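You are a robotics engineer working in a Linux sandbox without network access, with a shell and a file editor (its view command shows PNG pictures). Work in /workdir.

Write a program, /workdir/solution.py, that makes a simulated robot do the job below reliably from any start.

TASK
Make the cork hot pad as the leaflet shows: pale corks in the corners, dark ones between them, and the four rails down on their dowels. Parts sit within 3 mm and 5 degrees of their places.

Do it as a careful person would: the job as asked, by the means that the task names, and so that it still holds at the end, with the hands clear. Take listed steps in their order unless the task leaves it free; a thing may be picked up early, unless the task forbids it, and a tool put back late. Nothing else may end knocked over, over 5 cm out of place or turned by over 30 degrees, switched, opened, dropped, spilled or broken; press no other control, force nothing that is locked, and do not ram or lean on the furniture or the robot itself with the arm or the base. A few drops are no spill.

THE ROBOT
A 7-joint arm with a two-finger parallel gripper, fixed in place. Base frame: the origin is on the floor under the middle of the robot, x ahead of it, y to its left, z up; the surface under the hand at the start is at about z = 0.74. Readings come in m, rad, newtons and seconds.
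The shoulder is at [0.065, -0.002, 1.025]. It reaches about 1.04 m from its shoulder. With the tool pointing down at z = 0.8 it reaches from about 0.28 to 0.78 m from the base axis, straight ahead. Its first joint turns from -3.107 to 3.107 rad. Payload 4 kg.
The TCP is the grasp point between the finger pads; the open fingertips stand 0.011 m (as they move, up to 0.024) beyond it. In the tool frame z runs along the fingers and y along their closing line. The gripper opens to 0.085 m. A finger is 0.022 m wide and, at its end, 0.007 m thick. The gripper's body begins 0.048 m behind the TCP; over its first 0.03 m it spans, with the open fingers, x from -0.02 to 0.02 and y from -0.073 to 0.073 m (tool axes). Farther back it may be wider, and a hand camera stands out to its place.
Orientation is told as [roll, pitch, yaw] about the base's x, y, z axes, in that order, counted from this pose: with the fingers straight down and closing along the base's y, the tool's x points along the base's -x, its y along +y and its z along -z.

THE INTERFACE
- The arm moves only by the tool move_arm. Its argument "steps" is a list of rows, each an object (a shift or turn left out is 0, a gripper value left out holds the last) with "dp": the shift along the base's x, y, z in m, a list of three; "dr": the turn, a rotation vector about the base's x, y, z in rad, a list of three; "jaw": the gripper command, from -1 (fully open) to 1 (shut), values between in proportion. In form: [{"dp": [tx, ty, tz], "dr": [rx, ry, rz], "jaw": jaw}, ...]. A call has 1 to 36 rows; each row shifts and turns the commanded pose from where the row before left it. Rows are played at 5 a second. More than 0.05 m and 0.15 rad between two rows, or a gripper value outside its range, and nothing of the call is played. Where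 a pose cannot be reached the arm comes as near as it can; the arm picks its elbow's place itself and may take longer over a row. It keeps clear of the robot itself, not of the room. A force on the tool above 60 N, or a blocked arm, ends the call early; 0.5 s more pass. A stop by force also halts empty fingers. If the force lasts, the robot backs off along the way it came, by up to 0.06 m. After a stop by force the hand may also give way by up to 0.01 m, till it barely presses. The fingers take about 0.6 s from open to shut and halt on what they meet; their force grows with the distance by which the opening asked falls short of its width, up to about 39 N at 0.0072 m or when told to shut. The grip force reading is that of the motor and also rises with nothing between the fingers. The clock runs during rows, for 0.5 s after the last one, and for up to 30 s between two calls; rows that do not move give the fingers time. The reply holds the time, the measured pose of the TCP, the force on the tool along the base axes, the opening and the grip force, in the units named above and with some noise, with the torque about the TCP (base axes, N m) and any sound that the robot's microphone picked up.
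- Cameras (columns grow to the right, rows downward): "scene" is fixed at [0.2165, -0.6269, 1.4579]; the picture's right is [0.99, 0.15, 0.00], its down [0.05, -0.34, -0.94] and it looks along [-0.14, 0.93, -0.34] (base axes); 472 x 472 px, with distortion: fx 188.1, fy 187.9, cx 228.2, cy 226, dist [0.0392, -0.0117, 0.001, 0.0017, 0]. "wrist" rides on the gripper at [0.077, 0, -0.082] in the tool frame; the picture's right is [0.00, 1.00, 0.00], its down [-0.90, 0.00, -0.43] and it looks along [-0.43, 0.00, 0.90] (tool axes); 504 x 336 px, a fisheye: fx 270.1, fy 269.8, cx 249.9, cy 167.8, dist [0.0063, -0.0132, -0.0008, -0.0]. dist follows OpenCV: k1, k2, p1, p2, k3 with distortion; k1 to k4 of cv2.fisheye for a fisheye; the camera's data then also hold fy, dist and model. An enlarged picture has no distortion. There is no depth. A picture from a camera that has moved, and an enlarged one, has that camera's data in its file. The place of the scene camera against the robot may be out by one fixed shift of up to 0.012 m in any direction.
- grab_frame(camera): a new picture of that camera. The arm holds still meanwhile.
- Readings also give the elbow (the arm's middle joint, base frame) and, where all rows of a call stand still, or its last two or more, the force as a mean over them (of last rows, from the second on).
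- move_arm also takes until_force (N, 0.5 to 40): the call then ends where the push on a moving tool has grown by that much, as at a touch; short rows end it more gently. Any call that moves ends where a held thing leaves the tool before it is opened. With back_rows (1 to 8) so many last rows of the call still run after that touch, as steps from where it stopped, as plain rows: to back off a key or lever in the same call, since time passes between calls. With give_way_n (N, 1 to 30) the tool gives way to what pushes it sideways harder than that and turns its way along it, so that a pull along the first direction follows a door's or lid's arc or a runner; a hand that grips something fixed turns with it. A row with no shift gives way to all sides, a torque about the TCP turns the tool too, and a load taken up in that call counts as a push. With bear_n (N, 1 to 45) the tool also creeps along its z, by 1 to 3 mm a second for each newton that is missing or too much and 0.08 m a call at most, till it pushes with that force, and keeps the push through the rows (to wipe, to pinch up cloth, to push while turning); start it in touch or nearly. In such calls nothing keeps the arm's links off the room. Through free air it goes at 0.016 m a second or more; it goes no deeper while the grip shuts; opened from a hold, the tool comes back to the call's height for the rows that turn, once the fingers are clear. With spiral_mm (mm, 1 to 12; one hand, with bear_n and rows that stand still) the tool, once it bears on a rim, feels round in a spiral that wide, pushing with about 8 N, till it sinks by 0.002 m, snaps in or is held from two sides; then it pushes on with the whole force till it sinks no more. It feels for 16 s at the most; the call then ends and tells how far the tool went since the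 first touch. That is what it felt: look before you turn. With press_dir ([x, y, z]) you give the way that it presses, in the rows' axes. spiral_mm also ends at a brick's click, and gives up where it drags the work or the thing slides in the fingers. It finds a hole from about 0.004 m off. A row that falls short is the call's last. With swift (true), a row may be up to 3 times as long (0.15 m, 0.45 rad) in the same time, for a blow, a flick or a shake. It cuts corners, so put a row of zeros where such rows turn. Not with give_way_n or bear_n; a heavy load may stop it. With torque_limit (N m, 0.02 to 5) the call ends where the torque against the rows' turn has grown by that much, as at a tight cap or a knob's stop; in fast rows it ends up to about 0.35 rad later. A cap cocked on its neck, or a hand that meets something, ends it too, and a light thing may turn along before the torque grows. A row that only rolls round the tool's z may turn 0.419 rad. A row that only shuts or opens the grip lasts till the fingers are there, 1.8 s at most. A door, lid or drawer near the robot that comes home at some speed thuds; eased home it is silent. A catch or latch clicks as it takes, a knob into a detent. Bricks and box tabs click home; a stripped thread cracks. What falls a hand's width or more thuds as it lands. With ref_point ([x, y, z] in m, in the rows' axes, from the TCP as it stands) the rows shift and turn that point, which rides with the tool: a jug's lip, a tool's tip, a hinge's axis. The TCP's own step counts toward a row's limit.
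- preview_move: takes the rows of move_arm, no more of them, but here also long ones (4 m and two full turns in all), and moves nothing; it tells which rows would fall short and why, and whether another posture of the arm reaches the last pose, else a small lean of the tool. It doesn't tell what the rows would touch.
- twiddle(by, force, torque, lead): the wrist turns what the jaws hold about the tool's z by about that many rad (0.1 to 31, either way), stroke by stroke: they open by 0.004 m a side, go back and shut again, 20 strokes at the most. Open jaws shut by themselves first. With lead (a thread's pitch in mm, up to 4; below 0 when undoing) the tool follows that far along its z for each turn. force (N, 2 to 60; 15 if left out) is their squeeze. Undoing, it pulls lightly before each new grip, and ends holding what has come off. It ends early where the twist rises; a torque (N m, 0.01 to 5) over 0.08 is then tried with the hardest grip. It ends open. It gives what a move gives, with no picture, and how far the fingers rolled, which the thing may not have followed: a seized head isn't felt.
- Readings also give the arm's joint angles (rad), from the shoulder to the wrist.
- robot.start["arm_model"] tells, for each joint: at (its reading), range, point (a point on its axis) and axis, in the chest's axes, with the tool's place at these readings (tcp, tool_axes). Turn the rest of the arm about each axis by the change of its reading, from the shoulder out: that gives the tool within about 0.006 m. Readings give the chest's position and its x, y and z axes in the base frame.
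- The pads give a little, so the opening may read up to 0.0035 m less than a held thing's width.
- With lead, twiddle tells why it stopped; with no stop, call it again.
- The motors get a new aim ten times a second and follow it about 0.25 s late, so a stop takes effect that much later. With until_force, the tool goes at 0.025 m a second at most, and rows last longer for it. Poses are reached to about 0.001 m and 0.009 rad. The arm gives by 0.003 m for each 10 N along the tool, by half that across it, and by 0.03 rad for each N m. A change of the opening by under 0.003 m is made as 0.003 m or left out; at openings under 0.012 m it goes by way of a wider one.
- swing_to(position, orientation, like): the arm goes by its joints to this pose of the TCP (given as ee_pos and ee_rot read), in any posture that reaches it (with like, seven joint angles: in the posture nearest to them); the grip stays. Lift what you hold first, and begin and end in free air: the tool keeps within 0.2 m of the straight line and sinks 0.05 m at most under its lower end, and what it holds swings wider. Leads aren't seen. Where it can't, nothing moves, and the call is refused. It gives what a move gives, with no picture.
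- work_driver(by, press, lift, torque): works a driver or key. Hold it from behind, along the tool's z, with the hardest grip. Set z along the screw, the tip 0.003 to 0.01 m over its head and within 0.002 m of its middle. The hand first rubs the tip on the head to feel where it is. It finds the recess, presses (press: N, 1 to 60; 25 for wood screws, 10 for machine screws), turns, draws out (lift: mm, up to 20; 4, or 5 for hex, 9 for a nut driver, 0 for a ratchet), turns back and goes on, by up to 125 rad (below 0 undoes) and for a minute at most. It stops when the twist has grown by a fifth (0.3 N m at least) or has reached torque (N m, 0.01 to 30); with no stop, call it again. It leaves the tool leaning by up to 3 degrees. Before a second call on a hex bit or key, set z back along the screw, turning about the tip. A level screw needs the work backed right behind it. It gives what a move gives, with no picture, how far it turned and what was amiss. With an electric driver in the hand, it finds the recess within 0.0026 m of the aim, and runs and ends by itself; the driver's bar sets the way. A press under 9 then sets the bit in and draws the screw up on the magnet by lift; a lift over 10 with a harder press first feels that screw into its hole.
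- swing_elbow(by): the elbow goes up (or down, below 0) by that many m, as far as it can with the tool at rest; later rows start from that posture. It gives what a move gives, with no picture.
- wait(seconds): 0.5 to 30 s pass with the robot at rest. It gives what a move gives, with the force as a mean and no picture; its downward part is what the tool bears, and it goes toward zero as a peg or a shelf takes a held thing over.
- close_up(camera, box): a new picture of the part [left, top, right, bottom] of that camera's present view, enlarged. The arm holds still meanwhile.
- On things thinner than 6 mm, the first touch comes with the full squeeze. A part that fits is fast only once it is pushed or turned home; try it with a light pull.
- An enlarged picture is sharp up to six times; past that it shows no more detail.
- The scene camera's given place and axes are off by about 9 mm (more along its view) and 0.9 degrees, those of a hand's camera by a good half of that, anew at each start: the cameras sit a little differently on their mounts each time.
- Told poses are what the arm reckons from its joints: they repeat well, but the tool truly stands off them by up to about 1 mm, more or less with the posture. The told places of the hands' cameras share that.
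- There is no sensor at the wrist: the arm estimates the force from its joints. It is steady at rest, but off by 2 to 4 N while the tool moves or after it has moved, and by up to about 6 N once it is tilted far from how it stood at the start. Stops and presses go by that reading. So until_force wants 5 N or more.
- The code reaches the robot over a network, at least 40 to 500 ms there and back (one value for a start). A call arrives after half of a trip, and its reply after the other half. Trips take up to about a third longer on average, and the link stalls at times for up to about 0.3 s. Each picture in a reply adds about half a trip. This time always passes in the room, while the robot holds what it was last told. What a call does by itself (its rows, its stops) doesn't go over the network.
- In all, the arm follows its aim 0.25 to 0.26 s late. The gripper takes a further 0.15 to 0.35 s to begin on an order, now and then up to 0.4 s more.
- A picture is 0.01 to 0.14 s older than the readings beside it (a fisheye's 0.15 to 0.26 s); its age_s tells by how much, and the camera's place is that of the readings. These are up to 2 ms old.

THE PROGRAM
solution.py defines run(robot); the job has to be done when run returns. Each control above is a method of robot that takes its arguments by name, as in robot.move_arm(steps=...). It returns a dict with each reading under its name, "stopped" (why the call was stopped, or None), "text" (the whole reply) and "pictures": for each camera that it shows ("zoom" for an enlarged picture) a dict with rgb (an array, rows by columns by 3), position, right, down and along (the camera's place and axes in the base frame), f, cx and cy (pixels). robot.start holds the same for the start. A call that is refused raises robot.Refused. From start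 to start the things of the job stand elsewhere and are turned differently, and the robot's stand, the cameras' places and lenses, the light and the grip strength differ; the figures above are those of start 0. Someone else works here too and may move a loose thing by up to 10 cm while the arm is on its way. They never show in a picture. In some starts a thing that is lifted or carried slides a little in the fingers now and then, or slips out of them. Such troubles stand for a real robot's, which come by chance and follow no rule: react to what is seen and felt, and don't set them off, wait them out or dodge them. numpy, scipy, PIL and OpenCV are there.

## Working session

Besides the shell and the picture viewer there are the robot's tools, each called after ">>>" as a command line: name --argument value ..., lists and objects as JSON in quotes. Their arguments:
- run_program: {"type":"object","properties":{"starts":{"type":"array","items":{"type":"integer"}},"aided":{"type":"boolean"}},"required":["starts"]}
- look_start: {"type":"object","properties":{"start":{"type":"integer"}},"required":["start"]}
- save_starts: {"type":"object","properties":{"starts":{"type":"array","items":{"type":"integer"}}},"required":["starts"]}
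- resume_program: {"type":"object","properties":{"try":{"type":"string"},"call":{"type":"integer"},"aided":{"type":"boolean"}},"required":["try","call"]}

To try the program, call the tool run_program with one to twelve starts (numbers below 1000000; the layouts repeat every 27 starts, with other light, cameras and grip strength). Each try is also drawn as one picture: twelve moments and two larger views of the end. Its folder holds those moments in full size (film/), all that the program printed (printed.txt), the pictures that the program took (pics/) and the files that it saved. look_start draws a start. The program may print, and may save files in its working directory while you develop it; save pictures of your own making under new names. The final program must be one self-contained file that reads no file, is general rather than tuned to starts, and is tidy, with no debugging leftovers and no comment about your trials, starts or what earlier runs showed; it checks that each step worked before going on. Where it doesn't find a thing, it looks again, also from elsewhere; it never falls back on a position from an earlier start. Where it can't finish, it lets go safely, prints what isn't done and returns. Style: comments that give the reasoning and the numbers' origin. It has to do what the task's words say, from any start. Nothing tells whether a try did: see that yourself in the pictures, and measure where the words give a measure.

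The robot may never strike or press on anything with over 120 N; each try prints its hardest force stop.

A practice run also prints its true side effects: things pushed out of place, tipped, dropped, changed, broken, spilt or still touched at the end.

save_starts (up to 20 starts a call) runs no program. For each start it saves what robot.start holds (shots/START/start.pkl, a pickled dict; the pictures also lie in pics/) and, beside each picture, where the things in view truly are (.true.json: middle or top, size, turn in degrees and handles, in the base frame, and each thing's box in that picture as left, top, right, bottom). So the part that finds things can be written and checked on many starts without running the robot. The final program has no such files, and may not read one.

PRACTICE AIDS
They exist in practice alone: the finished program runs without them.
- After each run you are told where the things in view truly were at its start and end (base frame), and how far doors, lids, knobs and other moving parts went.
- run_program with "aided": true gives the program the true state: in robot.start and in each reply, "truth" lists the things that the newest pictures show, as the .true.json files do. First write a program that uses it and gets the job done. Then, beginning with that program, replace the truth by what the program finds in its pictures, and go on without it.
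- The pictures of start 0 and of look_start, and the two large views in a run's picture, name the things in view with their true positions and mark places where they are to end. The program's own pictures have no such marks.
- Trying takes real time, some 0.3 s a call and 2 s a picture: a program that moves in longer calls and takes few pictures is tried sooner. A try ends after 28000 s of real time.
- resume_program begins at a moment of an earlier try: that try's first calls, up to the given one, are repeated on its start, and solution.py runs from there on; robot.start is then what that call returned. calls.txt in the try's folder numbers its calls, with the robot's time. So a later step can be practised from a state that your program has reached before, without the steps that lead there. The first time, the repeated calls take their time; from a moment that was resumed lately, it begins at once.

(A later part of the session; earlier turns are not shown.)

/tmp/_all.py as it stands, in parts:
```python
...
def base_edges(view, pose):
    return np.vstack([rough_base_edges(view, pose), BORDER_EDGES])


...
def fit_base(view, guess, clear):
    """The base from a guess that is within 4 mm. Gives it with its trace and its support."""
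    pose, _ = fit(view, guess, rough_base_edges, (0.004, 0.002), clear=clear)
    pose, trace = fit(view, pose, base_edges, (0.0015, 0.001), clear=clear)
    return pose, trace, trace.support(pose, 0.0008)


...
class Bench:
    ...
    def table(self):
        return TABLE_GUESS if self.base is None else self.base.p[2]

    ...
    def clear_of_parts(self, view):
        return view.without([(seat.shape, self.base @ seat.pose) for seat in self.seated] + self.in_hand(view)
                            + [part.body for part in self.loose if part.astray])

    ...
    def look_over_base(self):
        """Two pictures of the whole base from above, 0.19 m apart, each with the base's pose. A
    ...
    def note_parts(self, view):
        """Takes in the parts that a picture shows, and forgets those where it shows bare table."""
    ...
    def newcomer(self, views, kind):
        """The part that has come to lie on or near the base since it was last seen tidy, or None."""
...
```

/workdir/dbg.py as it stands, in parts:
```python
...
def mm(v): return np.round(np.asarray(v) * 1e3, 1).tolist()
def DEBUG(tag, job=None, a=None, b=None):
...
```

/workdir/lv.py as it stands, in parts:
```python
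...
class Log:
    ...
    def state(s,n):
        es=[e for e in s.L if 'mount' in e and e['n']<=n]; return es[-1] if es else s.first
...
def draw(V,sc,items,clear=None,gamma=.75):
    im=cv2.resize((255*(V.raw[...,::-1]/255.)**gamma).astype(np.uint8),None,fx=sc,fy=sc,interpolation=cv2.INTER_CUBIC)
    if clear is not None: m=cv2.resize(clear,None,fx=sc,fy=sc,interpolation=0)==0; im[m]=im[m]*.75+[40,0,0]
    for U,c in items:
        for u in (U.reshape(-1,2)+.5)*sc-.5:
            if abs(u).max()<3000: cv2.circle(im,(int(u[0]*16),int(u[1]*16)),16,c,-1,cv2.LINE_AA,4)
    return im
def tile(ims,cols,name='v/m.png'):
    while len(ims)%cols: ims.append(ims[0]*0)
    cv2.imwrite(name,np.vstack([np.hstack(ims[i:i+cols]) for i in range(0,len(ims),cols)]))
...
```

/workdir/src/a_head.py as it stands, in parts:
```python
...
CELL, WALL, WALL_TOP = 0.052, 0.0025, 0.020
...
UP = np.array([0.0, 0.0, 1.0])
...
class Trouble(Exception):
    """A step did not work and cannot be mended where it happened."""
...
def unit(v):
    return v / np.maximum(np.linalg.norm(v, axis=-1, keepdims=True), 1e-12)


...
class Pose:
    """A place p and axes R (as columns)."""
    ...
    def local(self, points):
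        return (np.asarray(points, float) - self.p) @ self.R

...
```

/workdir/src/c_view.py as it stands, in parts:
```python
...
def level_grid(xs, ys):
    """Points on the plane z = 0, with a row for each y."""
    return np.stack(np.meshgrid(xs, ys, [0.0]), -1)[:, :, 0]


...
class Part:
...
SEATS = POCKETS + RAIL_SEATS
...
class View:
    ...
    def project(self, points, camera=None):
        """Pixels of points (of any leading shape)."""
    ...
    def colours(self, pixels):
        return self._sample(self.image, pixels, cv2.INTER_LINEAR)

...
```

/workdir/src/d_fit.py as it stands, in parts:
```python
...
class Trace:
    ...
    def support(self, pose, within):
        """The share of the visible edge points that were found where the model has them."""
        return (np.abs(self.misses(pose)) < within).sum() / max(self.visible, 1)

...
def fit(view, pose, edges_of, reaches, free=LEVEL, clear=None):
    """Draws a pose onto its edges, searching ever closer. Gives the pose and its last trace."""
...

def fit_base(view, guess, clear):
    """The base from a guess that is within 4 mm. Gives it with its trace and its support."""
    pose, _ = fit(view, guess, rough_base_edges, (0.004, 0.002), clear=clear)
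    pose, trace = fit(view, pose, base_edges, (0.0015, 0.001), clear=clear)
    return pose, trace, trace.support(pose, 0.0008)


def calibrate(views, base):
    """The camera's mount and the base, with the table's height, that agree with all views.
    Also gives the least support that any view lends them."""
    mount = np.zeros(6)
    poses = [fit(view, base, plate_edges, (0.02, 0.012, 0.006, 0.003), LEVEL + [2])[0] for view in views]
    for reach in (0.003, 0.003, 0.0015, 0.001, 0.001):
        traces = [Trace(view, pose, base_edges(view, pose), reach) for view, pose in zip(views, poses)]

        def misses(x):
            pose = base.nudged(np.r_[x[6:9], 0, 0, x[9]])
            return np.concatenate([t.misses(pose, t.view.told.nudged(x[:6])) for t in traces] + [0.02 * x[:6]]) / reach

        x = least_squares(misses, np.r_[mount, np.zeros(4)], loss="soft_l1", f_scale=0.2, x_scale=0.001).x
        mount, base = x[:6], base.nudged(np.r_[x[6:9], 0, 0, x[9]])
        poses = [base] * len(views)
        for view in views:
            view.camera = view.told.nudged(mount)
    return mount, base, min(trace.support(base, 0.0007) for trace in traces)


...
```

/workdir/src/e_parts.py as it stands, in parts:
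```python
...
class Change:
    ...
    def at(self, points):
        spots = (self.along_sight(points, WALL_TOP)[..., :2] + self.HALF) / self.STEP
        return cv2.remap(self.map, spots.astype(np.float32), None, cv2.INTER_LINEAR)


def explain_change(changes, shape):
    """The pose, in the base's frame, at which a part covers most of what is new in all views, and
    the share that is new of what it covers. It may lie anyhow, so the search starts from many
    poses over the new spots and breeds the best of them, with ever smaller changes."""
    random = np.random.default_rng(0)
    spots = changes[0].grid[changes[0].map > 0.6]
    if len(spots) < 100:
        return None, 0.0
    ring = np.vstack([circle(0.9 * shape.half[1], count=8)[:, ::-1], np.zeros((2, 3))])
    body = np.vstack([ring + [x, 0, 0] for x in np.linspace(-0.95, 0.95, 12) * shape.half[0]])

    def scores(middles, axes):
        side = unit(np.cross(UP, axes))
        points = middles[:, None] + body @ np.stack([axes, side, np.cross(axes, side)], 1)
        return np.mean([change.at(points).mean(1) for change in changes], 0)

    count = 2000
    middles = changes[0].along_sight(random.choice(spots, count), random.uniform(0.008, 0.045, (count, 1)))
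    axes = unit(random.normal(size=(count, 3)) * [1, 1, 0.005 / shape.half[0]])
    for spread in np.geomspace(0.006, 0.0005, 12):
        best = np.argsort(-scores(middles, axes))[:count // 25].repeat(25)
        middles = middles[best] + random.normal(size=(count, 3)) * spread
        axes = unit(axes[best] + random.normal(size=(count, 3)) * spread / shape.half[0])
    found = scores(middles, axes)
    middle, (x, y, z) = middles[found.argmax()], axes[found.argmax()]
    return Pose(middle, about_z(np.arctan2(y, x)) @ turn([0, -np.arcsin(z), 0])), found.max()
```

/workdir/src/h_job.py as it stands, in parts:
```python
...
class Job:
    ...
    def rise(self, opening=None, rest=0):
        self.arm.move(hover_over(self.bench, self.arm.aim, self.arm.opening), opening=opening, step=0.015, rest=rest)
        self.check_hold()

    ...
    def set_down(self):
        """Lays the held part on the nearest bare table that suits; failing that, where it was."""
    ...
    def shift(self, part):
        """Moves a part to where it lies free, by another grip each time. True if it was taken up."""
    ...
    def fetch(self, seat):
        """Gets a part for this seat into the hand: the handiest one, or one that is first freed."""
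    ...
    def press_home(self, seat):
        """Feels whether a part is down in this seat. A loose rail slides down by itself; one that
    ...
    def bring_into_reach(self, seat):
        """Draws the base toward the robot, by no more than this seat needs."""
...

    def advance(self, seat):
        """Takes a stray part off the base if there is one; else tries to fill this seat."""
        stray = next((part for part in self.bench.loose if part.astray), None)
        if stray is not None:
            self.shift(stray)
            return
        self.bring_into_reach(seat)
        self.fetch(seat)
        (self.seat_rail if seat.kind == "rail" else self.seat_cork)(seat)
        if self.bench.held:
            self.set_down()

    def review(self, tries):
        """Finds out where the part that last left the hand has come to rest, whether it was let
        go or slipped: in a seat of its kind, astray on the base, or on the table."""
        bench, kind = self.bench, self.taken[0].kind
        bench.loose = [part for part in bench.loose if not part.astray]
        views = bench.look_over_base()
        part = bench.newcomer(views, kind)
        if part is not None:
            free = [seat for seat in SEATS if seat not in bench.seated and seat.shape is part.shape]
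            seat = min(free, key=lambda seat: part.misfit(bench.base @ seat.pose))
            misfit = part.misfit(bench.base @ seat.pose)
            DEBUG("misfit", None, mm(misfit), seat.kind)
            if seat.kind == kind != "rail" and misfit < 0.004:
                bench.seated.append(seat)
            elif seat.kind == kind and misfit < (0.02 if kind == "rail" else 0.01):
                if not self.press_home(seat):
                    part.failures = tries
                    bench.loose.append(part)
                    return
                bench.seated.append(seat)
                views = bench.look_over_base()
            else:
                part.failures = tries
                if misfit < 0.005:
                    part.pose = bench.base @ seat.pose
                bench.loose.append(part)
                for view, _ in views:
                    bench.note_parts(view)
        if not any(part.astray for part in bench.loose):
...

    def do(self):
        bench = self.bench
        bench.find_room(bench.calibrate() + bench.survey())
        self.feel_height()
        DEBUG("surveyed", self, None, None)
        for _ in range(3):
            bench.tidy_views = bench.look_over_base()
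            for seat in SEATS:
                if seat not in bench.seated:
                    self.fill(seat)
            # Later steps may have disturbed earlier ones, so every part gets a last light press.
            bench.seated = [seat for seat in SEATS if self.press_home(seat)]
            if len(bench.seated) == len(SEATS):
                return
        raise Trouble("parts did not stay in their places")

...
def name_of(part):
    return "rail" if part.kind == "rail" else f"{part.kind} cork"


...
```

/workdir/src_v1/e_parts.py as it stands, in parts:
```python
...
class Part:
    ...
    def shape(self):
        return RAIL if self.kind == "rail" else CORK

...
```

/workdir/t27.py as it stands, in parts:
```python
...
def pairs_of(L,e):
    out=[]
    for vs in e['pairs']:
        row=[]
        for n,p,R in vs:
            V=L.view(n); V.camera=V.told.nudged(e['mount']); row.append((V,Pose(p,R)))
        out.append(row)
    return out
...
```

```bash
cd /workdir; cat dbg.py inj.py t27.py lv.py sm.sh build.sh res.py
```

```text
# ---- development hooks
import pickle, traceback
LOG = []; LINES = []; LAST = {}
class Spy:
    def __init__(s, r): s._r = r; s.start = r.start; s.Refused = r.Refused
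    def __getattr__(s, n):
        f = getattr(s._r, n)
        def g(**k):
            out = f(**k); LAST['n'] = LAST.get('n', 0) + 1; LAST['t'] = out.get('time_s') or LAST.get('t'); LAST['opening'] = out.get('opening', LAST.get('opening'))
            if out.get('pictures'): LAST['pic'] = list(out['pictures'].values())[0]; LOG.append(dict(tag='pic', n=LAST['n'], pic=LAST['pic'], opening=LAST.get('opening'), truth=out.get('truth')))
            if out.get('stopped'): say('stop', n, str(out['stopped'])[:150])
            if 'hud' in out.get('text', ''): say('sound', out['text'][-200:])
            return out
        return g
import re
def say(*a): LINES.append(re.sub(r'(\.\d\d\d)\d+', r'\1', re.sub(r'np\.\w+64\(([^)]*)\)', r'\1', f"{LAST.get('n')} t{LAST.get('t')} " + ' '.join(str(x) for x in a))))
def mm(v): return np.round(np.asarray(v) * 1e3, 1).tolist()
def DEBUG(tag, job=None, a=None, b=None):
    if job is None: return say(tag, a, b)
    A, B = job.arm, getattr(job, "bench", job)
    e = dict(tag=tag, n=LAST.get("n"), obstacles=[(s.half, q.p, q.R) for s, q in B.obstacles], borders=[(b.p, b.R) for b in B.borders], mount=B.mount, camera_at=np.median(B.camera_places, 0), base=(B.base.p, B.base.R), opening=A.opening, seated=[(p.kind, p.pose.p, p.pose.R) for p in B.seated], loose=[(p.kind, p.pose.p, p.pose.R) for p in B.loose])
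    if isinstance(a, View): e['pic'] = LAST['pic']
    if tag in ('gripped', 'take failed', 'shifted'):
        say(tag, a.kind, mm(B.base.local(a.pose.p)), 'w', mm(b.grip.width), 'lean', round(b.lean, 2), 'play', mm(b.opening - b.grip.width), 'open', mm(A.opening), 'F', A.force, 'err', mm(A.pose.p - b.tool.p))
    elif tag == 'down': say(tag, mm(a.p), 'tip', mm(A.pose.at([0, 0, tip_depth(A.opening)])[2] - B.table), 'lean', round(b.lean, 2), 'err', mm(A.pose.p - b.tool.p), 'F', A.force, 'open', mm(A.opening))
    elif tag == 'touched': say(tag, a, b, 'F', A.force)
    elif tag in ('lost', 'drawn'): say(tag, b, mm(B.base.local(A.pose.p)), mm(A.opening))
    elif tag == 'hover': say(tag, b[0], mm(B.base.p), round(np.degrees(B.base.yaw), 2)); e['seat'] = (b[1].p, b[1].R); e['in_hand'] = (b[2].p, b[2].R)
    elif tag == 'slid': say(tag, b)
    elif tag == 'change':
        e['pairs'] = [[(v.n, q.p, q.R) for v, q in vs] for vs in b]; e['kind'] = a[0]; e['found'] = a[1] and (a[1].p, a[1].R)
        say(tag, a[0], round(float(a[2]), 2), *([mm(a[1].p), round(np.degrees(a[1].yaw)), round(np.degrees(np.arcsin(a[1].R[2, 0])))] if a[1] else []))
    elif tag == 'rail in hand': d = b[0].inverse() @ b[1]; say(tag, mm(d.p), np.degrees(turn_vector(d.R)).round(2), round(b[2], 2))
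    elif tag == 'surveyed': say(tag, mm(np.median(B.camera_places, 0)), mm(np.std(B.camera_places, 0)), mm(B.mount), mm(B.base.p), sorted(p.kind[0] for p in B.loose), [mm(B.base.local(q.p)[:2]) for q in B.borders])
    elif tag in ('after', 'rail low', 'end'): e['seat'] = b and (b.p, b.R)
    else: say(tag, a, b)
    LOG.append(e)
_look = Bench.look
def look(self):
    v = _look(self); v.n = LAST['n']; return v
Bench.look = look
_run = run
def run(robot):
    try: _run(Spy(robot))
    except Exception: say(traceback.format_exc()); print(LINES[-1][-300:])
    finally:
        pickle.dump(LOG, open('log.pkl', 'wb')); open('log.txt', 'w').write('\n'.join(LINES) + '\n')


# ---- dev: let parts fall over the base, to exercise the recovery
_travel = Bench.travel; INJ = dict(rng=None, last=False, cork=0.4, rail=0.6)
def travel(self, goal, opening=None):
    A = self.arm
    if INJ['rng'] is None: INJ['rng'] = np.random.default_rng(int(abs(A.robot.start['pictures']['wrist']['rgb'].sum())))
    r = INJ['rng']
    if self.held and not self.held.astray and np.abs(self.base.local(goal.p)[:2]).max() < 0.11:
        INJ['last'] = not INJ['last'] and r.random() < INJ['rail' if self.held.kind == 'rail' else 'cork']
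        if INJ['last']:
            P = A.between(A.aim, goal, 0.01); R = P[int(len(P) * r.uniform(0.4, 0.999))].R
            at = self.base.at([*r.uniform(-0.1, 0.1, 2), goal.p[2] - self.table]); d = heading(r.uniform(0, 6.28)) * r.uniform(0, 0.015)
            p = Pose(at, R)
            if A.can_take(p) and A.can_take(p.shifted(-3 * d)) and A.can_take(p.shifted(3 * d)) and self.room(p.at(hand_points(0.05))) > 0.06:
                _travel(self, p.shifted(-3 * d)); w = A.opening
                A.move(*[p.shifted(k * d) for k in range(-2, 4)], opening=w + 0.006, rest=2); A.set_fingers(w - 0.009)
                say('INJECT', self.held.kind, mm(self.base.local(at)[:2]), round(np.degrees(wrap((p @ self.held.pose).yaw - self.base.yaw, np.pi))))
                return False
    return _travel(self, goal, opening)
Bench.travel = travel
from lv import *
import sys
def pairs_of(L,e):
    out=[]
    for vs in e['pairs']:
        row=[]
        for n,p,R in vs:
            V=L.view(n); V.camera=V.told.nudged(e['mount']); row.append((V,Pose(p,R)))
        out.append(row)
    return out
def changes_of(L,e):
    a,b=pairs_of(L,e); known=[Part(k,Pose(p,R)).body for k,p,R in e['loose']]
    return [Change(x,y,known) for x,y in zip(a,b)],a,b
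def panel(L,e,cs,b,pose,half=130):
    ims=[]; shape=RAIL if e['kind']=='rail' else CORK; m=int(Change.HALF/Change.STEP)
    for c,(V,base) in zip(cs,b):
        im=V.colours(V.project(base.at(c.grid)))[...,::-1].clip(0,255).astype(np.uint8).copy()
        mp=np.dstack([((c.map+.4)/1.4*255).clip(0,255).astype(np.uint8)]*3).copy()
        if pose is not None:
            s=(c.along_sight(pose.at(shape.corners),WALL_TOP)[:,:2]+c.HALF)/c.STEP
            cv2.polylines(mp,[cv2.convexHull(s.astype(np.int32))],True,(0,0,255))
        ims+=[i[m-half:m+half,m-half:m+half][::-1] for i in (im,mp)]
    return cv2.putText(np.hstack([ims[0],ims[1],ims[3]]).copy(),str(e['n']),(3,14),0,.5,(0,255,255))
if __name__=='__main__':
    L=Log(sys.argv[1]); ims=[]
    for e in L.L:
        if e['tag']=='change' and (len(sys.argv)<3 or str(e['n']) in sys.argv[2].split(',')):
            cs,a,b=changes_of(L,e); t=time.time(); pose,sc=explain_change(cs,RAIL if e['kind']=='rail' else CORK)
            print(e['n'],e['kind'],round(sc,2),pose and mm(pose.p),round(time.time()-t,1)); ims.append(panel(L,e,cs,b,pose))
    tile(ims,2)
import builtins
builtins.DEBUG=lambda *a: None
builtins.mm=lambda v: np.round(np.asarray(v)*1e3,1).tolist()
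from core import *
import pickle,time
np.set_printoptions(precision=2,suppress=True,linewidth=200)
class Log:
    def __init__(s,run):
        s.L=pickle.load(open(glob.glob(f'runs/{run}*')[0]+'/log.pkl','rb'))
        s.first=[e for e in s.L if 'mount' in e][0]; s.mount=s.first['mount']; s.base=Pose(*s.first['base'])
        s.pics={e['n']:e for e in s.L if e['tag']=='pic'}
    def state(s,n):
        es=[e for e in s.L if 'mount' in e and e['n']<=n]; return es[-1] if es else s.first
    def bench(s,n):
        e=s.state(n); b=Bench(None,None); b.mount=s.mount; b.base=Pose(*e['base'])
        b.seated=[Part(k,Pose(p,R)) for k,p,R in e['seated']]; b.loose=[Part(k,Pose(p,R)) for k,p,R in e['loose']]; return b
    def view(s,n):
        V=View(s.pics[n]['pic'],s.state(n).get('camera_at',CAMERA_AT),s.state(n)['mount'],s.pics[n]['opening'] or s.state(n)['opening']); V.raw=s.pics[n]['pic']['rgb']; return V
def draw(V,sc,items,clear=None,gamma=.75):
    im=cv2.resize((255*(V.raw[...,::-1]/255.)**gamma).astype(np.uint8),None,fx=sc,fy=sc,interpolation=cv2.INTER_CUBIC)
    if clear is not None: m=cv2.resize(clear,None,fx=sc,fy=sc,interpolation=0)==0; im[m]=im[m]*.75+[40,0,0]
    for U,c in items:
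        for u in (U.reshape(-1,2)+.5)*sc-.5:
            if abs(u).max()<3000: cv2.circle(im,(int(u[0]*16),int(u[1]*16)),16,c,-1,cv2.LINE_AA,4)
    return im
def tile(ims,cols,name='v/m.png'):
    while len(ims)%cols: ims.append(ims[0]*0)
    cv2.imwrite(name,np.vstack([np.hstack(ims[i:i+cols]) for i in range(0,len(ims),cols)]))
def full_bench(L,n,start):
    b=L.bench(n); e=L.state(n)
    class R: pass
    R.start=pickle.load(open(f'shots/{start%27}/start.pkl','rb')); b.arm=Arm(R)
    b.obstacles=[(Shape.block(*2*h),Pose(p,R)) for h,p,R in e.get('obstacles',[])]; b.borders=[Pose(*x) for x in e['borders']]; b.camera_places=[e['camera_at']]
    b.seated=[s for s in SEATS if any(np.allclose(s.pose.p,p) for k,p,R_ in e['seated'])]
    return b
#!/bin/bash
# short summary of unusual lines
for d in runs/$1*; do echo "== $d $(tail -1 $d/calls.txt)"; awk '
/ lost | take failed|sound|Traceback|Error|drawn|hover False/ {print substr($0,1,140); next}
/ touched / { if ($4>1.2||$4<-1.2) print substr($0,1,60); next}
/ stop / { if ($0 !~ /changed by as much/) print substr($0,1,170); next}
/ down / { if ($0 ~ /18.0\] tip/) {r++} else {gsub(/[\[\],]/,""); if ($14>1.5) print} ; next}
/ rail in hand / {s=$0; gsub(/[\[\],]/,""); if ($6*$6>2.2||$8*$8>0.1) print s; next}
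/ shifted / {sh++}
END {print "rail downs",r,"shifts",sh}' $d/log.txt; done
#!/bin/bash
cd /workdir
python3 - "$@" <<'Q'
import glob,sys,re
s='\n\n'.join(open(f).read() for f in sorted(glob.glob('src/[a-y]_*.py')))
if len(sys.argv)==1: s=re.sub(r'(?m)^ *DEBUG\(.*\n','',s)
for f in sys.argv[1:]: s+=open(f).read()
open('solution.py','w').write(s)
Q
python3 -c "import solution"


# ---- resume helper (dev)
def restored(robot, run, n, start):
    import glob
    L = pickle.load(open(glob.glob(f'/workdir/runs/{run}*')[0] + '/log.pkl', 'rb'))
    s0 = pickle.load(open(f'/workdir/shots/{start % 27}/start.pkl', 'rb'))
    robot.start = {**s0, **robot.start}
    job = Job(robot); B = job.bench
    e = [e for e in L if 'mount' in e and e['n'] <= n][-1]
    B.mount = e['mount']; B.camera_places = [e['camera_at']] * 9 if 'camera_at' in e else []; B.base = Pose(*e['base'])
    B.seated = [s for s in SEATS if any(np.allclose(s.pose.p, p) for k, p, R in e['seated'])]; B.loose = [Part(k, Pose(p, R)) for k, p, R in e['loose']]
    B.obstacles = [(Shape.block(*2 * h), Pose(p, R)) for h, p, R in e.get('obstacles', [])]; B.borders = [Pose(*b) for b in e.get('borders', [])]
    yaw, lean = yaw_and_lean(job.arm.aim); job.arm.aim = tool_pose(job.arm.aim.p, yaw, lean * (np.linalg.norm(lean) > 0.01))
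    return job, L
```

```bash
cd /workdir; python3 t27.py 018_start89 59,63; sed -n 1,200p runs/018_start89/log.txt | sed -n 8,30p | cut -c1-200
```

```text
59 pale 0.95 [-54.3, 71.4, -13.7] 0.2
63 pale 0.95 [-60.5, 71.1, -13.7] 0.2
45 t73.8 side (198, 0.81) [0.6, 0.1, 0.0]
48 t80.4 gripped pale [-156.2, -51.7, 10.5] w 45.0 lean 0.0 play 16.0 open 44.6 F [ 1.48 -0.31  1.27] err [-0.0, -0.2, -0.4]
51 t84.5 track (132, 0.76, 16.3) ([0.2, -2.3, 0.0], -0.15)
51 t84.5 hover True [423.6, 437.2, 739.8] -37.54
53 t88.0 down [-52.0, 65.0, 20.5] tip 21.2 lean 0.0 err [-0.3, 0.5, -0.7] F [0.  0.6 2.9] open 44.6
59 t95.6 track (318, 0.98, 57.5) ([-0.2, 2.0, 0.0], 0.27)
59 t95.6 track (318, 0.99, 58.8) ([-0.3, -0.7, 0.0], 0.02)
59 t95.6 change pale 0.95 [-58.8, 69.9, -7.2] -29 65
59 t95.6 misfit 49.6 pale
63 t103.4 track (318, 0.98, 57.4) ([0.4, 0.5, 0.0], 0.01)
63 t103.4 track (318, 0.99, 58.8) ([-0.3, -0.3, 0.0], 0.04)
63 t103.4 change pale 0.95 [-60.5, 71.1, -13.7] 108 -78
63 t103.4 misfit 58.6 pale
67 t111.1 track (318, 0.98, 57.4) ([0.5, 0.4, 0.0], -0.05)
67 t111.1 track (318, 0.99, 58.8) ([-0.5, -0.4, 0.0], 0.01)
67 t111.1 change pale 0.95 [-61.4, 70.5, -11.9] -112 78
67 t111.1 misfit 57.2 pale
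71 t119.0 track (318, 0.98, 57.5) ([0.5, 0.2, 0.0], -0.05)
71 t119.0 track (318, 0.99, 58.5) ([-0.7, -0.1, 0.0], -0.0)
71 t119.0 change pale 0.94 [-57.5, 72.2, -22.6] -24 65
71 t119.0 misfit 65.0 pale
75 t126.8 track (318, 0.98, 57.4) ([0.7, 0.3, 0.0], 0.12)
75 t126.8 track (318, 0.99, 57.9) ([-0.3, -0.2, 0.0], -0.07)
```

View /workdir/v/m.png

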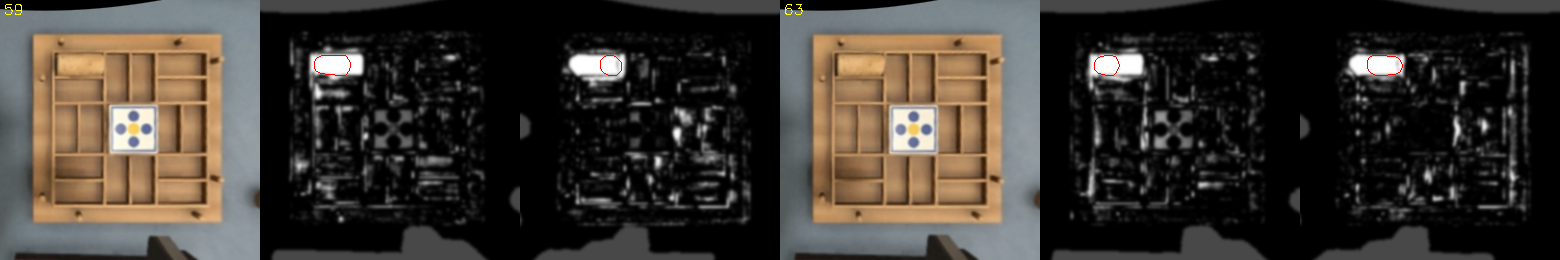

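```bash
cd /workdir; python3 - <<'Q'
p='src/e_parts.py'; s=open(p).read()
old=s[s.index('    def scores(middles, axes):'):s.index('    count = 2000')]
new='''    def scores(middles, axes):
        side = unit(np.cross(UP, axes))
        points = middles[:, None] + body @ np.stack([axes, side, np.cross(axes, side)], 1)
        total = 0
        for change in changes:
            end_on = np.abs((unit(change.eye - middles) * axes).sum(1))
            area = np.sqrt(1 - end_on ** 2) + 0.8 * end_on * shape.half[1] / shape.half[0]
            total += area * ((change.eye[2] - WALL_TOP) / (change.eye[2] - middles[:, 2])) ** 2 * change.at(points).mean(1)
        return total / len(changes)

'''
s=s.replace(old,new); open(p,'w').write(s)
Q
./build.sh dbg.py inj.py; cat core.py | head -20; python3 t27.py 018_start89 59,63,67,71; python3 t24.py 2 1 018_start89:50 018_start89:51 2>&1 | tail -1; cat t24.py; cat runs/018_start89/calls.txt | sed -n 48,53p
```

```text
import glob
_src=''.join(open(f).read()+'\n\n' for f in sorted(glob.glob('/workdir/src/[a-y]_*.py')))
open('/tmp/_all.py','w').write(_src)
exec(compile(_src,'/tmp/_all.py','exec'))
59 pale 0.95 [-52.0, 63.6, 23.4] 0.3
63 pale 0.95 [-52.8, 63.3, 25.1] 0.3
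67 pale 0.94 [-52.5, 62.9, 25.4] 0.2
71 pale 0.94 [-51.0, 61.9, 26.1] 0.2
from lv import *
import sys
ims=[]
for a in sys.argv[3:]:
    run,n=a.split(':'); L=Log(run); n=min(k for k in L.pics if k>=int(n)); V=L.view(n)
    ims.append(cv2.putText(draw(V,float(sys.argv[2]),[]),f'{run} {n}',(3,14),0,.5,(0,255,255)))
tile(ims,int(sys.argv[1]))
48 80.4 s move_arm
49 82.0 s move_arm
50 84.5 s move_arm
51 84.7 s grab_frame
52 86.1 s move_arm
53 88.0 s move_arm
```

```bash
cd /workdir; python3 - <<'Q'
p='src/h_job.py'; s=open(p).read()
old=s[s.index('    def advance(self, seat):'):s.index('    def do(self):')]
new='''    def advance(self, seat):
        """Takes a stray part off the base if there is one; else tries to fill this seat."""
        bench = self.bench
        stray = next((part for part in bench.loose if part.astray), None)
        if stray is not None:
            self.shift(stray)
            return
        self.bring_into_reach(seat)
        self.fetch(seat)
        (self.seat_rail if seat.kind == "rail" else self.seat_cork)(seat)
        if bench.held:
            self.set_down()
        elif self.press_home(seat):
            bench.seated.append(seat)

    def trace_last_part(self, tries):
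        """Finds out where the part that last left the hand has come to rest: in a seat of its
        kind, astray on the base, or on the table."""
        bench, kind = self.bench, self.taken[0].kind
        bench.loose = [part for part in bench.loose if not part.astray]
        views = bench.look_over_base()
        part = bench.newcomer(views, kind)
        if part is None:
            return
        free = [seat for seat in SEATS if seat not in bench.seated and seat.shape is part.shape]
        seat = min(free, key=lambda seat: part.misfit(bench.base @ seat.pose))
        misfit = part.misfit(bench.base @ seat.pose)
        DEBUG("misfit", None, mm(misfit), seat.kind)
        if misfit < (0.02 if kind == "rail" else 0.012) and self.press_home(seat):
            if seat.kind == kind:
                bench.seated.append(seat)
                return
            part.pose = bench.base @ seat.pose
        part.failures = tries
        bench.loose.append(part)
        for view, _ in views:
            bench.note_parts(view)

    def fill(self, seat):
        bench = self.bench
        for tries in range(12):
            try:
                self.advance(seat)
            except Dropped:
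                self.rise()
            if seat not in bench.seated:
                self.trace_last_part(tries)
            if not any(part.astray for part in bench.loose):
                bench.tidy_views = bench.look_over_base()
                if seat in bench.seated:
                    return
        raise Trouble(f"a {name_of(seat)} would not go into its place")

'''
s=s.replace(old,new); open(p,'w').write(s)
Q
./build.sh dbg.py inj.py; cat > t28.py <<'Q'
from lv import *
import sys
ims=[]
for a in sys.argv[2:]:
    run,n=a.split(':'); L=Log(run); n=int(n); V=L.view(n); b=L.bench(n); e=L.state(n)
    if 'in_hand' in e: b.held=Part('rail' if e['opening']<.03 else 'pale',Pose(*e['in_hand']))
    clear=b.clear_of_parts(V); pose,tr,sup=fit_base(V,b.base,clear); print(sup,tr.visible)
    E=base_edges(V,pose)
    ims.append(draw(V,float(sys.argv[1]),[(V.project(pose.at(E[:,:3])),(0,0,255)),(tr.pixels,(0,255,0))],clear))
tile(ims,1)
Q
python3 t28.py 2.2 018_start89:51
```

```text
0.7575757575757576 132
```

View /workdir/v/m.png

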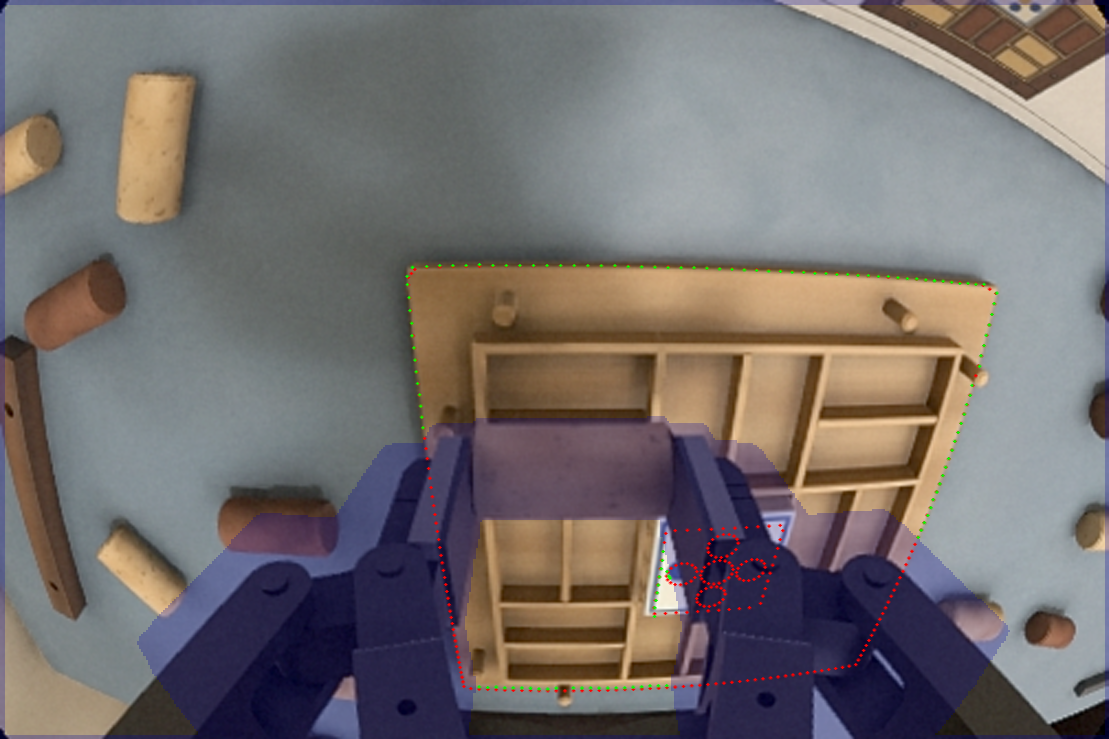

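```bash
cd /workdir; python3 - <<'Q'
p='src/d_fit.py'; s=open(p).read()
old=s[s.index('def fit_base('):s.index('def calibrate(')]
new='''def fit_base(view, guess, clear):
    """The base from a guess that is within 4 mm. Gives it with its trace and its support. A wide
    search may take the plate's upper edge for its shaded lower one, so a narrow one is made too."""
    rough, _ = fit(view, guess, rough_base_edges, (0.004, 0.002), clear=clear)
    fits = [fit(view, start, base_edges, (0.0015, 0.001), clear=clear) for start in (guess, rough)]
    return max(((pose, trace, trace.support(pose, 0.0008)) for pose, trace in fits), key=lambda found: found[2])


'''
s=s.replace(old,new); open(p,'w').write(s)
Q
./build.sh dbg.py inj.py; python3 - <<'Q'
from lv import *
L=Log('018_start89'); V=L.view(51); b=L.bench(48); e=L.state(51); b.held=Part('pale',Pose(*e['in_hand']))
pose,tr,sup=fit_base(V,b.base,b.clear_of_parts(V)); print(sup, mm(b.base.local(pose.p)))
Q
```

```text
0.7575757575757576 [0.2, -2.3, 0.0]
```

>>> run_program --starts '[89,64]' --aided true

```text
start 89: the program ran to its end; ended at 691 s after 378 calls; force stops 0; side effects: none; picture: runs/019_start89/film.png
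truly, at the start (base frame, m): hot pad base middle [0.424, 0.439, 0.754], turned -37.0 degrees; frame rail middle [0.313, 0.341, 0.748], turned -39.0 degrees; frame rail middle [0.299, 0.278, 0.748], turned -51.0 degrees; frame rail middle [0.171, 0.624, 0.748], turned 34.0 degrees; frame rail middle [0.739, 0.254, 0.748], turned 75.0 degrees; pale wine cork middle [0.605, 0.258, 0.751], turned -48.0 degrees; pale wine cork middle [0.268, 0.493, 0.751], turned -49.0 degrees; pale wine cork middle [0.314, 0.714, 0.751], turned -31.0 degrees; pale wine cork middle [0.474, 0.134, 0.751], turned -44.0 degrees; pale wine cork middle [0.201, 0.561, 0.751], turned 88.0 degrees; pale wine cork middle [0.229, 0.466, 0.751], turned -36.0 degrees; pale wine cork middle [0.369, 0.661, 0.751], turned 37.0 degrees; pale wine cork middle [0.503, 0.278, 0.751], turned -53.0 degrees; dark wine cork middle [0.7, 0.38, 0.751], turned -124.0 degrees; dark wine cork middle [0.296, 0.537, 0.751], turned -34.0 degrees; dark wine cork middle [0.144, 0.411, 0.751], turned -41.0 degrees
truly, at the end (base frame, m): hot pad base middle [0.424, 0.439, 0.754], turned -37.0 degrees; frame rail middle [0.313, 0.341, 0.748], turned -39.0 degrees; frame rail middle [0.299, 0.278, 0.748], turned -51.0 degrees; frame rail middle [0.171, 0.624, 0.748], turned 34.0 degrees; frame rail middle [0.739, 0.254, 0.748], turned 75.0 degrees; pale wine cork middle [0.329, 0.583, 0.751], turned -47.0 degrees; pale wine cork middle [0.421, 0.521, 0.761], turned -37.0 degrees; pale wine cork middle [0.314, 0.714, 0.751], turned -31.0 degrees; pale wine cork middle [0.504, 0.458, 0.761], turned -37.0 degrees; pale wine cork middle [0.343, 0.418, 0.761], turned 143.0 degrees; pale wine cork middle [0.407, 0.499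, 0.761], turned -37.0 degrees; pale wine cork middle [0.443, 0.489, 0.774], turned -36.0 degrees; pale wine cork middle [0.36, 0.438, 0.761], turned -37.0 degrees; dark wine cork middle [0.7, 0.38, 0.751], turned -124.0 degrees; dark wine cork middle [0.296, 0.537, 0.751], turned -34.0 degrees; dark wine cork middle [0.144, 0.411, 0.751], turned -41.0 degrees
Not finished: a pale cork would not go into its place. Still missing: 8 x dark cork, 3 x pale cork, 4 x rail

start 64: the program ran to its end; ended at 476 s after 283 calls; force stops 0; side effects: none; picture: runs/019_start64/film.png
truly, at the start (base frame, m): hot pad base middle [0.494, 0.326, 0.754], turned -42.0 degrees; frame rail middle [0.377, 0.223, 0.748], turned -55.0 degrees; frame rail middle [0.351, 0.143, 0.748], turned -37.0 degrees; frame rail middle [0.218, 0.606, 0.748], turned 32.0 degrees; frame rail middle [0.713, 0.091, 0.748], turned 31.0 degrees; pale wine cork middle [0.696, 0.268, 0.751], turned -92.0 degrees; pale wine cork middle [0.298, 0.397, 0.751], turned -41.0 degrees; pale wine cork middle [0.387, 0.599, 0.751], turned -57.0 degrees; pale wine cork middle [0.508, 0.012, 0.751], turned -31.0 degrees; pale wine cork middle [0.201, 0.336, 0.751], turned -13.0 degrees; pale wine cork middle [0.228, 0.257, 0.751], turned -37.0 degrees; pale wine cork middle [0.432, 0.478, 0.751], turned -52.0 degrees; pale wine cork middle [0.564, 0.162, 0.751], turned -64.0 degrees; dark wine cork middle [0.747, 0.226, 0.751], turned -28.0 degrees; dark wine cork middle [0.347, 0.445, 0.751], turned -36.0 degrees; dark wine cork middle [0.169, 0.405, 0.751], turned -81.0 degrees
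truly, at the end (base frame, m): hot pad base middle [0.494, 0.325, 0.754], turned -42.0 degrees; frame rail middle [0.377, 0.223, 0.748], turned -55.0 degrees; frame rail middle [0.351, 0.143, 0.748], turned -37.0 degrees; frame rail middle [0.218, 0.606, 0.748], turned 32.0 degrees; frame rail middle [0.713, 0.091, 0.748], turned 31.0 degrees; pale wine cork middle [0.575, 0.339, 0.761], turned -42.0 degrees; pale wine cork middle [0.48, 0.39, 0.761], turned -42.0 degrees; pale wine cork middle [0.387, 0.599, 0.751], turned -57.0 degrees; pale wine cork middle [0.48, 0.289, 0.77], turned -42.0 degrees; pale wine cork middle [0.201, 0.336, 0.751], turned -13.0 degrees; pale wine cork middle [0.429, 0.331, 0.761], turned -42.0 degrees; pale wine cork middle [0.498, 0.408, 0.761], turned -42.0 degrees; pale wine cork middle [0.411, 0.312, 0.761], turned -42.0 degrees; dark wine cork middle [0.747, 0.226, 0.751], turned -28.0 degrees; dark wine cork middle [0.347, 0.445, 0.751], turned -36.0 degrees; dark wine cork middle [0.169, 0.405, 0.751], turned -81.0 degrees
Not finished: a pale cork would not go into its place. Still missing: 8 x dark cork, 3 x pale cork, 4 x rail
```

```bash
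cd /workdir; cat > ij.sh <<'Q'
#!/bin/bash
for d in runs/$1*; do echo "== $d"; grep -E "change|misfit|INJECT|failed|lost|shifted|Traceback|Error|hover False" $d/log.txt | grep -v "changed by" | cut -c1-${2:-110} | uniq -f2 | head -${3:-40}; done
Q
chmod +x ij.sh; ./ij.sh 019 110 32
```

```text
== runs/019_start64
153 t248.7 INJECT pale [17.4, -50.8] 0
154 t248.7 lost None [26.4, -91.4, 81.9] 36.0
159 t253.5 change pale 1.13 [12.5, -30.9, 53.9] 0 6
159 t253.5 misfit 54.0 pale
165 t268.3 take failed pale [12.5, -30.9, 53.9] w 21.0 lean 0.0 play 16.0 open 36.8 F [-0.24 -1.73  0.89] err 
170 t275.2 change pale 1.14 [12.9, -30.7, 54.7] -2 7
170 t275.2 misfit 54.3 pale
176 t287.6 take failed pale [12.9, -30.7, 54.7] w 45.0 lean 0.0 play 16.0 open 60.8 F [-0.09 -3.06  0.63] err 
181 t292.5 change pale 1.15 [12.8, -30.2, 54.9] -1 7
181 t292.5 misfit 54.7 pale
187 t306.9 take failed pale [12.8, -30.2, 54.9] w 21.0 lean 0.0 play 16.0 open 37.2 F [ 0.87 -2.66  1.01] err 
192 t313.8 change pale 1.14 [14.8, -31.5, 50.2] 178 -2
192 t313.8 misfit 48.6 pale
198 t326.1 take failed pale [14.8, -31.5, 50.2] w 45.0 lean 0.0 play 16.0 open 61.2 F [ 1.55 -1.65  2.28] err 
203 t331.2 change pale 1.15 [13.1, -31.2, 54.5] 178 -8
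203 t331.2 misfit 54.3 pale
209 t345.8 take failed pale [13.1, -31.2, 54.5] w 21.0 lean 0.0 play 16.0 open 37.2 F [ 0.31 -3.67  1.42] err 
214 t352.7 change pale 1.13 [14.9, -31.6, 50.5] -1 5
214 t352.7 misfit 49.5 pale
220 t365.0 take failed pale [14.9, -31.6, 50.5] w 45.0 lean 0.0 play 16.0 open 61.2 F [ 0.35 -0.85  1.79] err 
225 t370.1 change pale 1.14 [14.7, -31.6, 50.4] 0 3
225 t370.1 misfit 49.3 pale
231 t384.6 take failed pale [14.7, -31.6, 50.4] w 21.0 lean 0.0 play 16.0 open 36.8 F [ 0.87 -1.74  0.52] err 
236 t391.4 change pale 1.15 [12.5, -31.1, 53.9] -178 -5
236 t391.4 misfit 54.0 pale
242 t404.0 take failed pale [12.5, -31.1, 53.9] w 45.0 lean 0.0 play 16.0 open 60.8 F [-0.17 -2.28  2.58] err 
247 t408.9 change pale 1.11 [13.9, -32.0, 47.3] -1 2
247 t408.9 misfit 47.5 pale
253 t423.6 take failed pale [13.9, -32.0, 47.3] w 21.0 lean 0.0 play 16.0 open 36.8 F [ 1.65 -2.69  2.7 ] err 
258 t430.6 change pale 1.14 [12.6, -31.0, 55.1] 179 -7
258 t430.6 misfit 54.9 pale
264 t442.6 take failed pale [12.6, -31.0, 55.1] w 45.0 lean 0.0 play 16.0 open 61.2 F [-1.35 -1.58  3.2 ] err 
== runs/019_start89
132 t229.7 INJECT pale [-22.5, 33.7] -4
133 t229.7 lost None [17.9, 26.6, 81.5] 36.0
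138 t235.3 change pale 0.91 [-59.8, 47.7, 42.7] -158 7
138 t235.3 misfit 68.3 dark
142 t246.6 take failed pale [-59.8, 47.7, 42.7] w 21.0 lean 0.0 play 16.0 open 36.7 F [-2.1 -1.7  4.7] err [1.
147 t253.3 change pale 0.94 [-58.6, 47.2, 45.3] -160 6
147 t253.3 misfit 69.3 dark
153 t267.4 take failed pale [-58.6, 47.2, 45.3] w 45.0 lean 0.0 play 16.0 open 61.2 F [-0.05 -0.37  1.03] err 
158 t272.9 change pale 0.93 [-57.3, 45.1, 47.0] 26 24
158 t272.9 misfit 62.0 dark
162 t284.0 take failed pale [-57.3, 45.1, 47.0] w 21.0 lean 0.0 play 16.0 open 37.1 F [-0.9 -1.4  5.1] err [0.
167 t290.8 change pale 0.92 [-56.4, 44.9, 42.5] -142 -30
167 t290.8 misfit 56.9 dark
173 t305.3 take failed pale [-56.4, 44.9, 42.5] w 45.0 lean 0.0 play 16.0 open 61.2 F [-0.47 -0.56  1.3 ] err 
178 t311.4 change pale 0.94 [-53.4, 44.7, 46.9] 31 31
178 t311.4 misfit 59.1 dark
182 t322.3 take failed pale [-53.4, 44.7, 46.9] w 21.0 lean 0.0 play 16.0 open 36.7 F [ 0.1 -1.5  2.5] err [1.
187 t328.9 change pale 0.93 [-55.1, 45.7, 44.9] -141 -28
187 t328.9 misfit 57.7 dark
193 t343.4 take failed pale [-55.1, 45.7, 44.9] w 45.0 lean 0.0 play 16.0 open 61.2 F [-0.23 -0.42  1.68] err 
198 t349.5 change pale 1.06 [-47.2, 44.1, 47.5] -8 -5
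198 t349.5 misfit 65.9 dark
207 t368.9 lost None [-162.8, 56.7, 69.9] 11.5
212 t375.9 change pale 0.99 [-158.9, 55.9, 21.7] 170 3
212 t375.9 misfit 121.9 dark
249 t445.3 INJECT pale [-41.6, 50.8] 11
250 t445.3 lost None [-82.2, 70.7, 81.2] 36.0
255 t450.8 change pale 1.06 [-20.9, 45.6, 46.7] -4 -5
255 t450.8 misfit 45.1 dark
261 t467.8 take failed pale [-20.9, 45.6, 46.7] w 21.0 lean 0.0 play 16.0 open 37.1 F [-1.62  1.12  1.41] err 
266 t475.1 change pale 1.1 [-21.9, 45.2, 49.6] -2 -5
266 t475.1 misfit 47.1 dark
```

```bash
cd /workdir; python3 t27.py 019_start64 159; cp v/m.png v/a.png; python3 t27.py 019_start89 138,255,212;  python3 - <<'Q'
import cv2,numpy as np
a=cv2.imread('v/a.png'); b=cv2.imread('v/m.png'); w=a.shape[1]//2
b[b.shape[0]//2:,w:]=a[:,:w]
cv2.imwrite('v/m.png',cv2.resize(b,None,fx=1.2,fy=1.2))
Q
```

```text
159 pale 1.13 [12.6, -30.9, 54.3] 0.2
138 pale 0.91 [-59.8, 47.7, 42.7] 0.2
212 pale 0.99 [-158.9, 55.9, 21.7] 0.2
255 pale 1.06 [-20.9, 45.6, 46.7] 0.2
```

View /workdir/v/m.png

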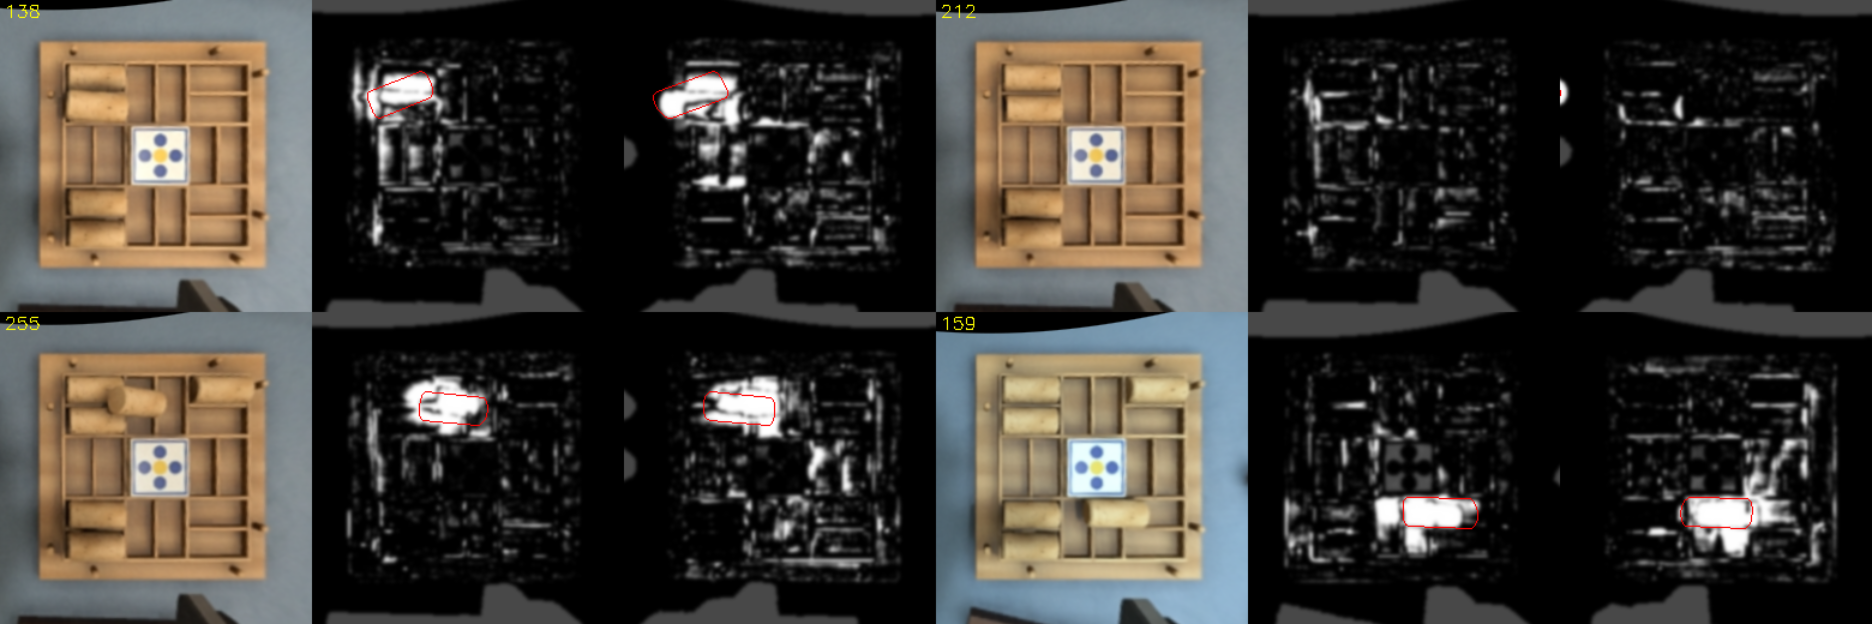

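```bash
cd /workdir; python3 - <<'Q'
from lv import *
L=Log('019_start64'); t=L.pics[159]['truth']; print(len(t)); print(t[0]); print([ (x['name'][:6],x.get('middle')) for x in t][1:3])
import t27
e=[e for e in L.L if e['tag']=='change'][0]
for run,n in (('019_start64',159),('019_start89',255),('019_start89',138)):
    L=Log(run); e=[e for e in L.L if e['tag']=='change' and e['n']==n][0]
    a,b=t27.pairs_of(L,e); g=level_grid(np.arange(-.1,.1,.001),np.arange(-.1,.1,.001))+UP*WALL_TOP
    o=np.log(a[0][0].colours(a[0][0].project(a[0][1].at(g)))+15); w=np.log(b[0][0].colours(b[0][0].project(b[0][1].at(g)))+15)
    d=w-o; d-=np.median(d.reshape(-1,3),0); m=d.mean(2)
    for lo,hi in ((-.1,-.05),(-.2,-.1),(-.4,-.2),(-1,-.4),(.05,.1),(.1,.3),(.3,1)):
        k=(m>lo)&(m<hi)
        if k.sum()>20: print(run,lo,hi,k.sum(),d[k].mean(0),(d[k]-m[k][:,None]).std(0))
Q
```

```text
16
{'name': 'hot pad base', 'centre': [0.494, 0.325, 0.754], 'size': [0.196, 0.196, 0.028], 'yaw': -42.0, 'tilt': 0, 'foot_top_z': [0.74, 0.768]}
[('frame ', None), ('frame ', None)]
019_start64 -0.1 -0.05 3065 [-0.07 -0.07 -0.07] [0.02 0.01 0.02]
019_start64 -0.2 -0.1 1680 [-0.13 -0.14 -0.14] [0.02 0.01 0.02]
019_start64 -0.4 -0.2 450 [-0.25 -0.26 -0.28] [0.03 0.01 0.05]
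019_start64 -1 -0.4 203 [-0.55 -0.57 -0.62] [0.08 0.02 0.1 ]
019_start64 0.05 0.1 2329 [0.07 0.07 0.07] [0.02 0.01 0.02]
019_start64 0.1 0.3 1340 [0.16 0.17 0.16] [0.03 0.02 0.04]
019_start64 0.3 1 435 [0.41 0.47 0.45] [0.03 0.01 0.04]
019_start89 -0.1 -0.05 2669 [-0.07 -0.07 -0.07] [0.02 0.01 0.02]
019_start89 -0.2 -0.1 1456 [-0.13 -0.13 -0.15] [0.02 0.01 0.03]
019_start89 -0.4 -0.2 513 [-0.25 -0.27 -0.3 ] [0.03 0.01 0.03]
019_start89 -1 -0.4 77 [-0.47 -0.51 -0.56] [0.03 0.01 0.04]
019_start89 0.05 0.1 2159 [0.07 0.07 0.07] [0.02 0.01 0.02]
019_start89 0.1 0.3 1835 [0.15 0.17 0.17] [0.03 0.01 0.04]
019_start89 0.3 1 480 [0.43 0.48 0.47] [0.04 0.02 0.05]
019_start89 -0.1 -0.05 2751 [-0.07 -0.07 -0.07] [0.02 0.01 0.02]
019_start89 -0.2 -0.1 1697 [-0.13 -0.14 -0.15] [0.02 0.01 0.03]
019_start89 -0.4 -0.2 720 [-0.25 -0.27 -0.29] [0.03 0.01 0.05]
019_start89 -1 -0.4 95 [-0.55 -0.59 -0.66] [0.06 0.02 0.08]
019_start89 0.05 0.1 2300 [0.06 0.07 0.08] [0.02 0.01 0.02]
019_start89 0.1 0.3 1176 [0.14 0.15 0.17] [0.03 0.01 0.03]
019_start89 0.3 1 291 [0.43 0.47 0.45] [0.03 0.02 0.05]
```

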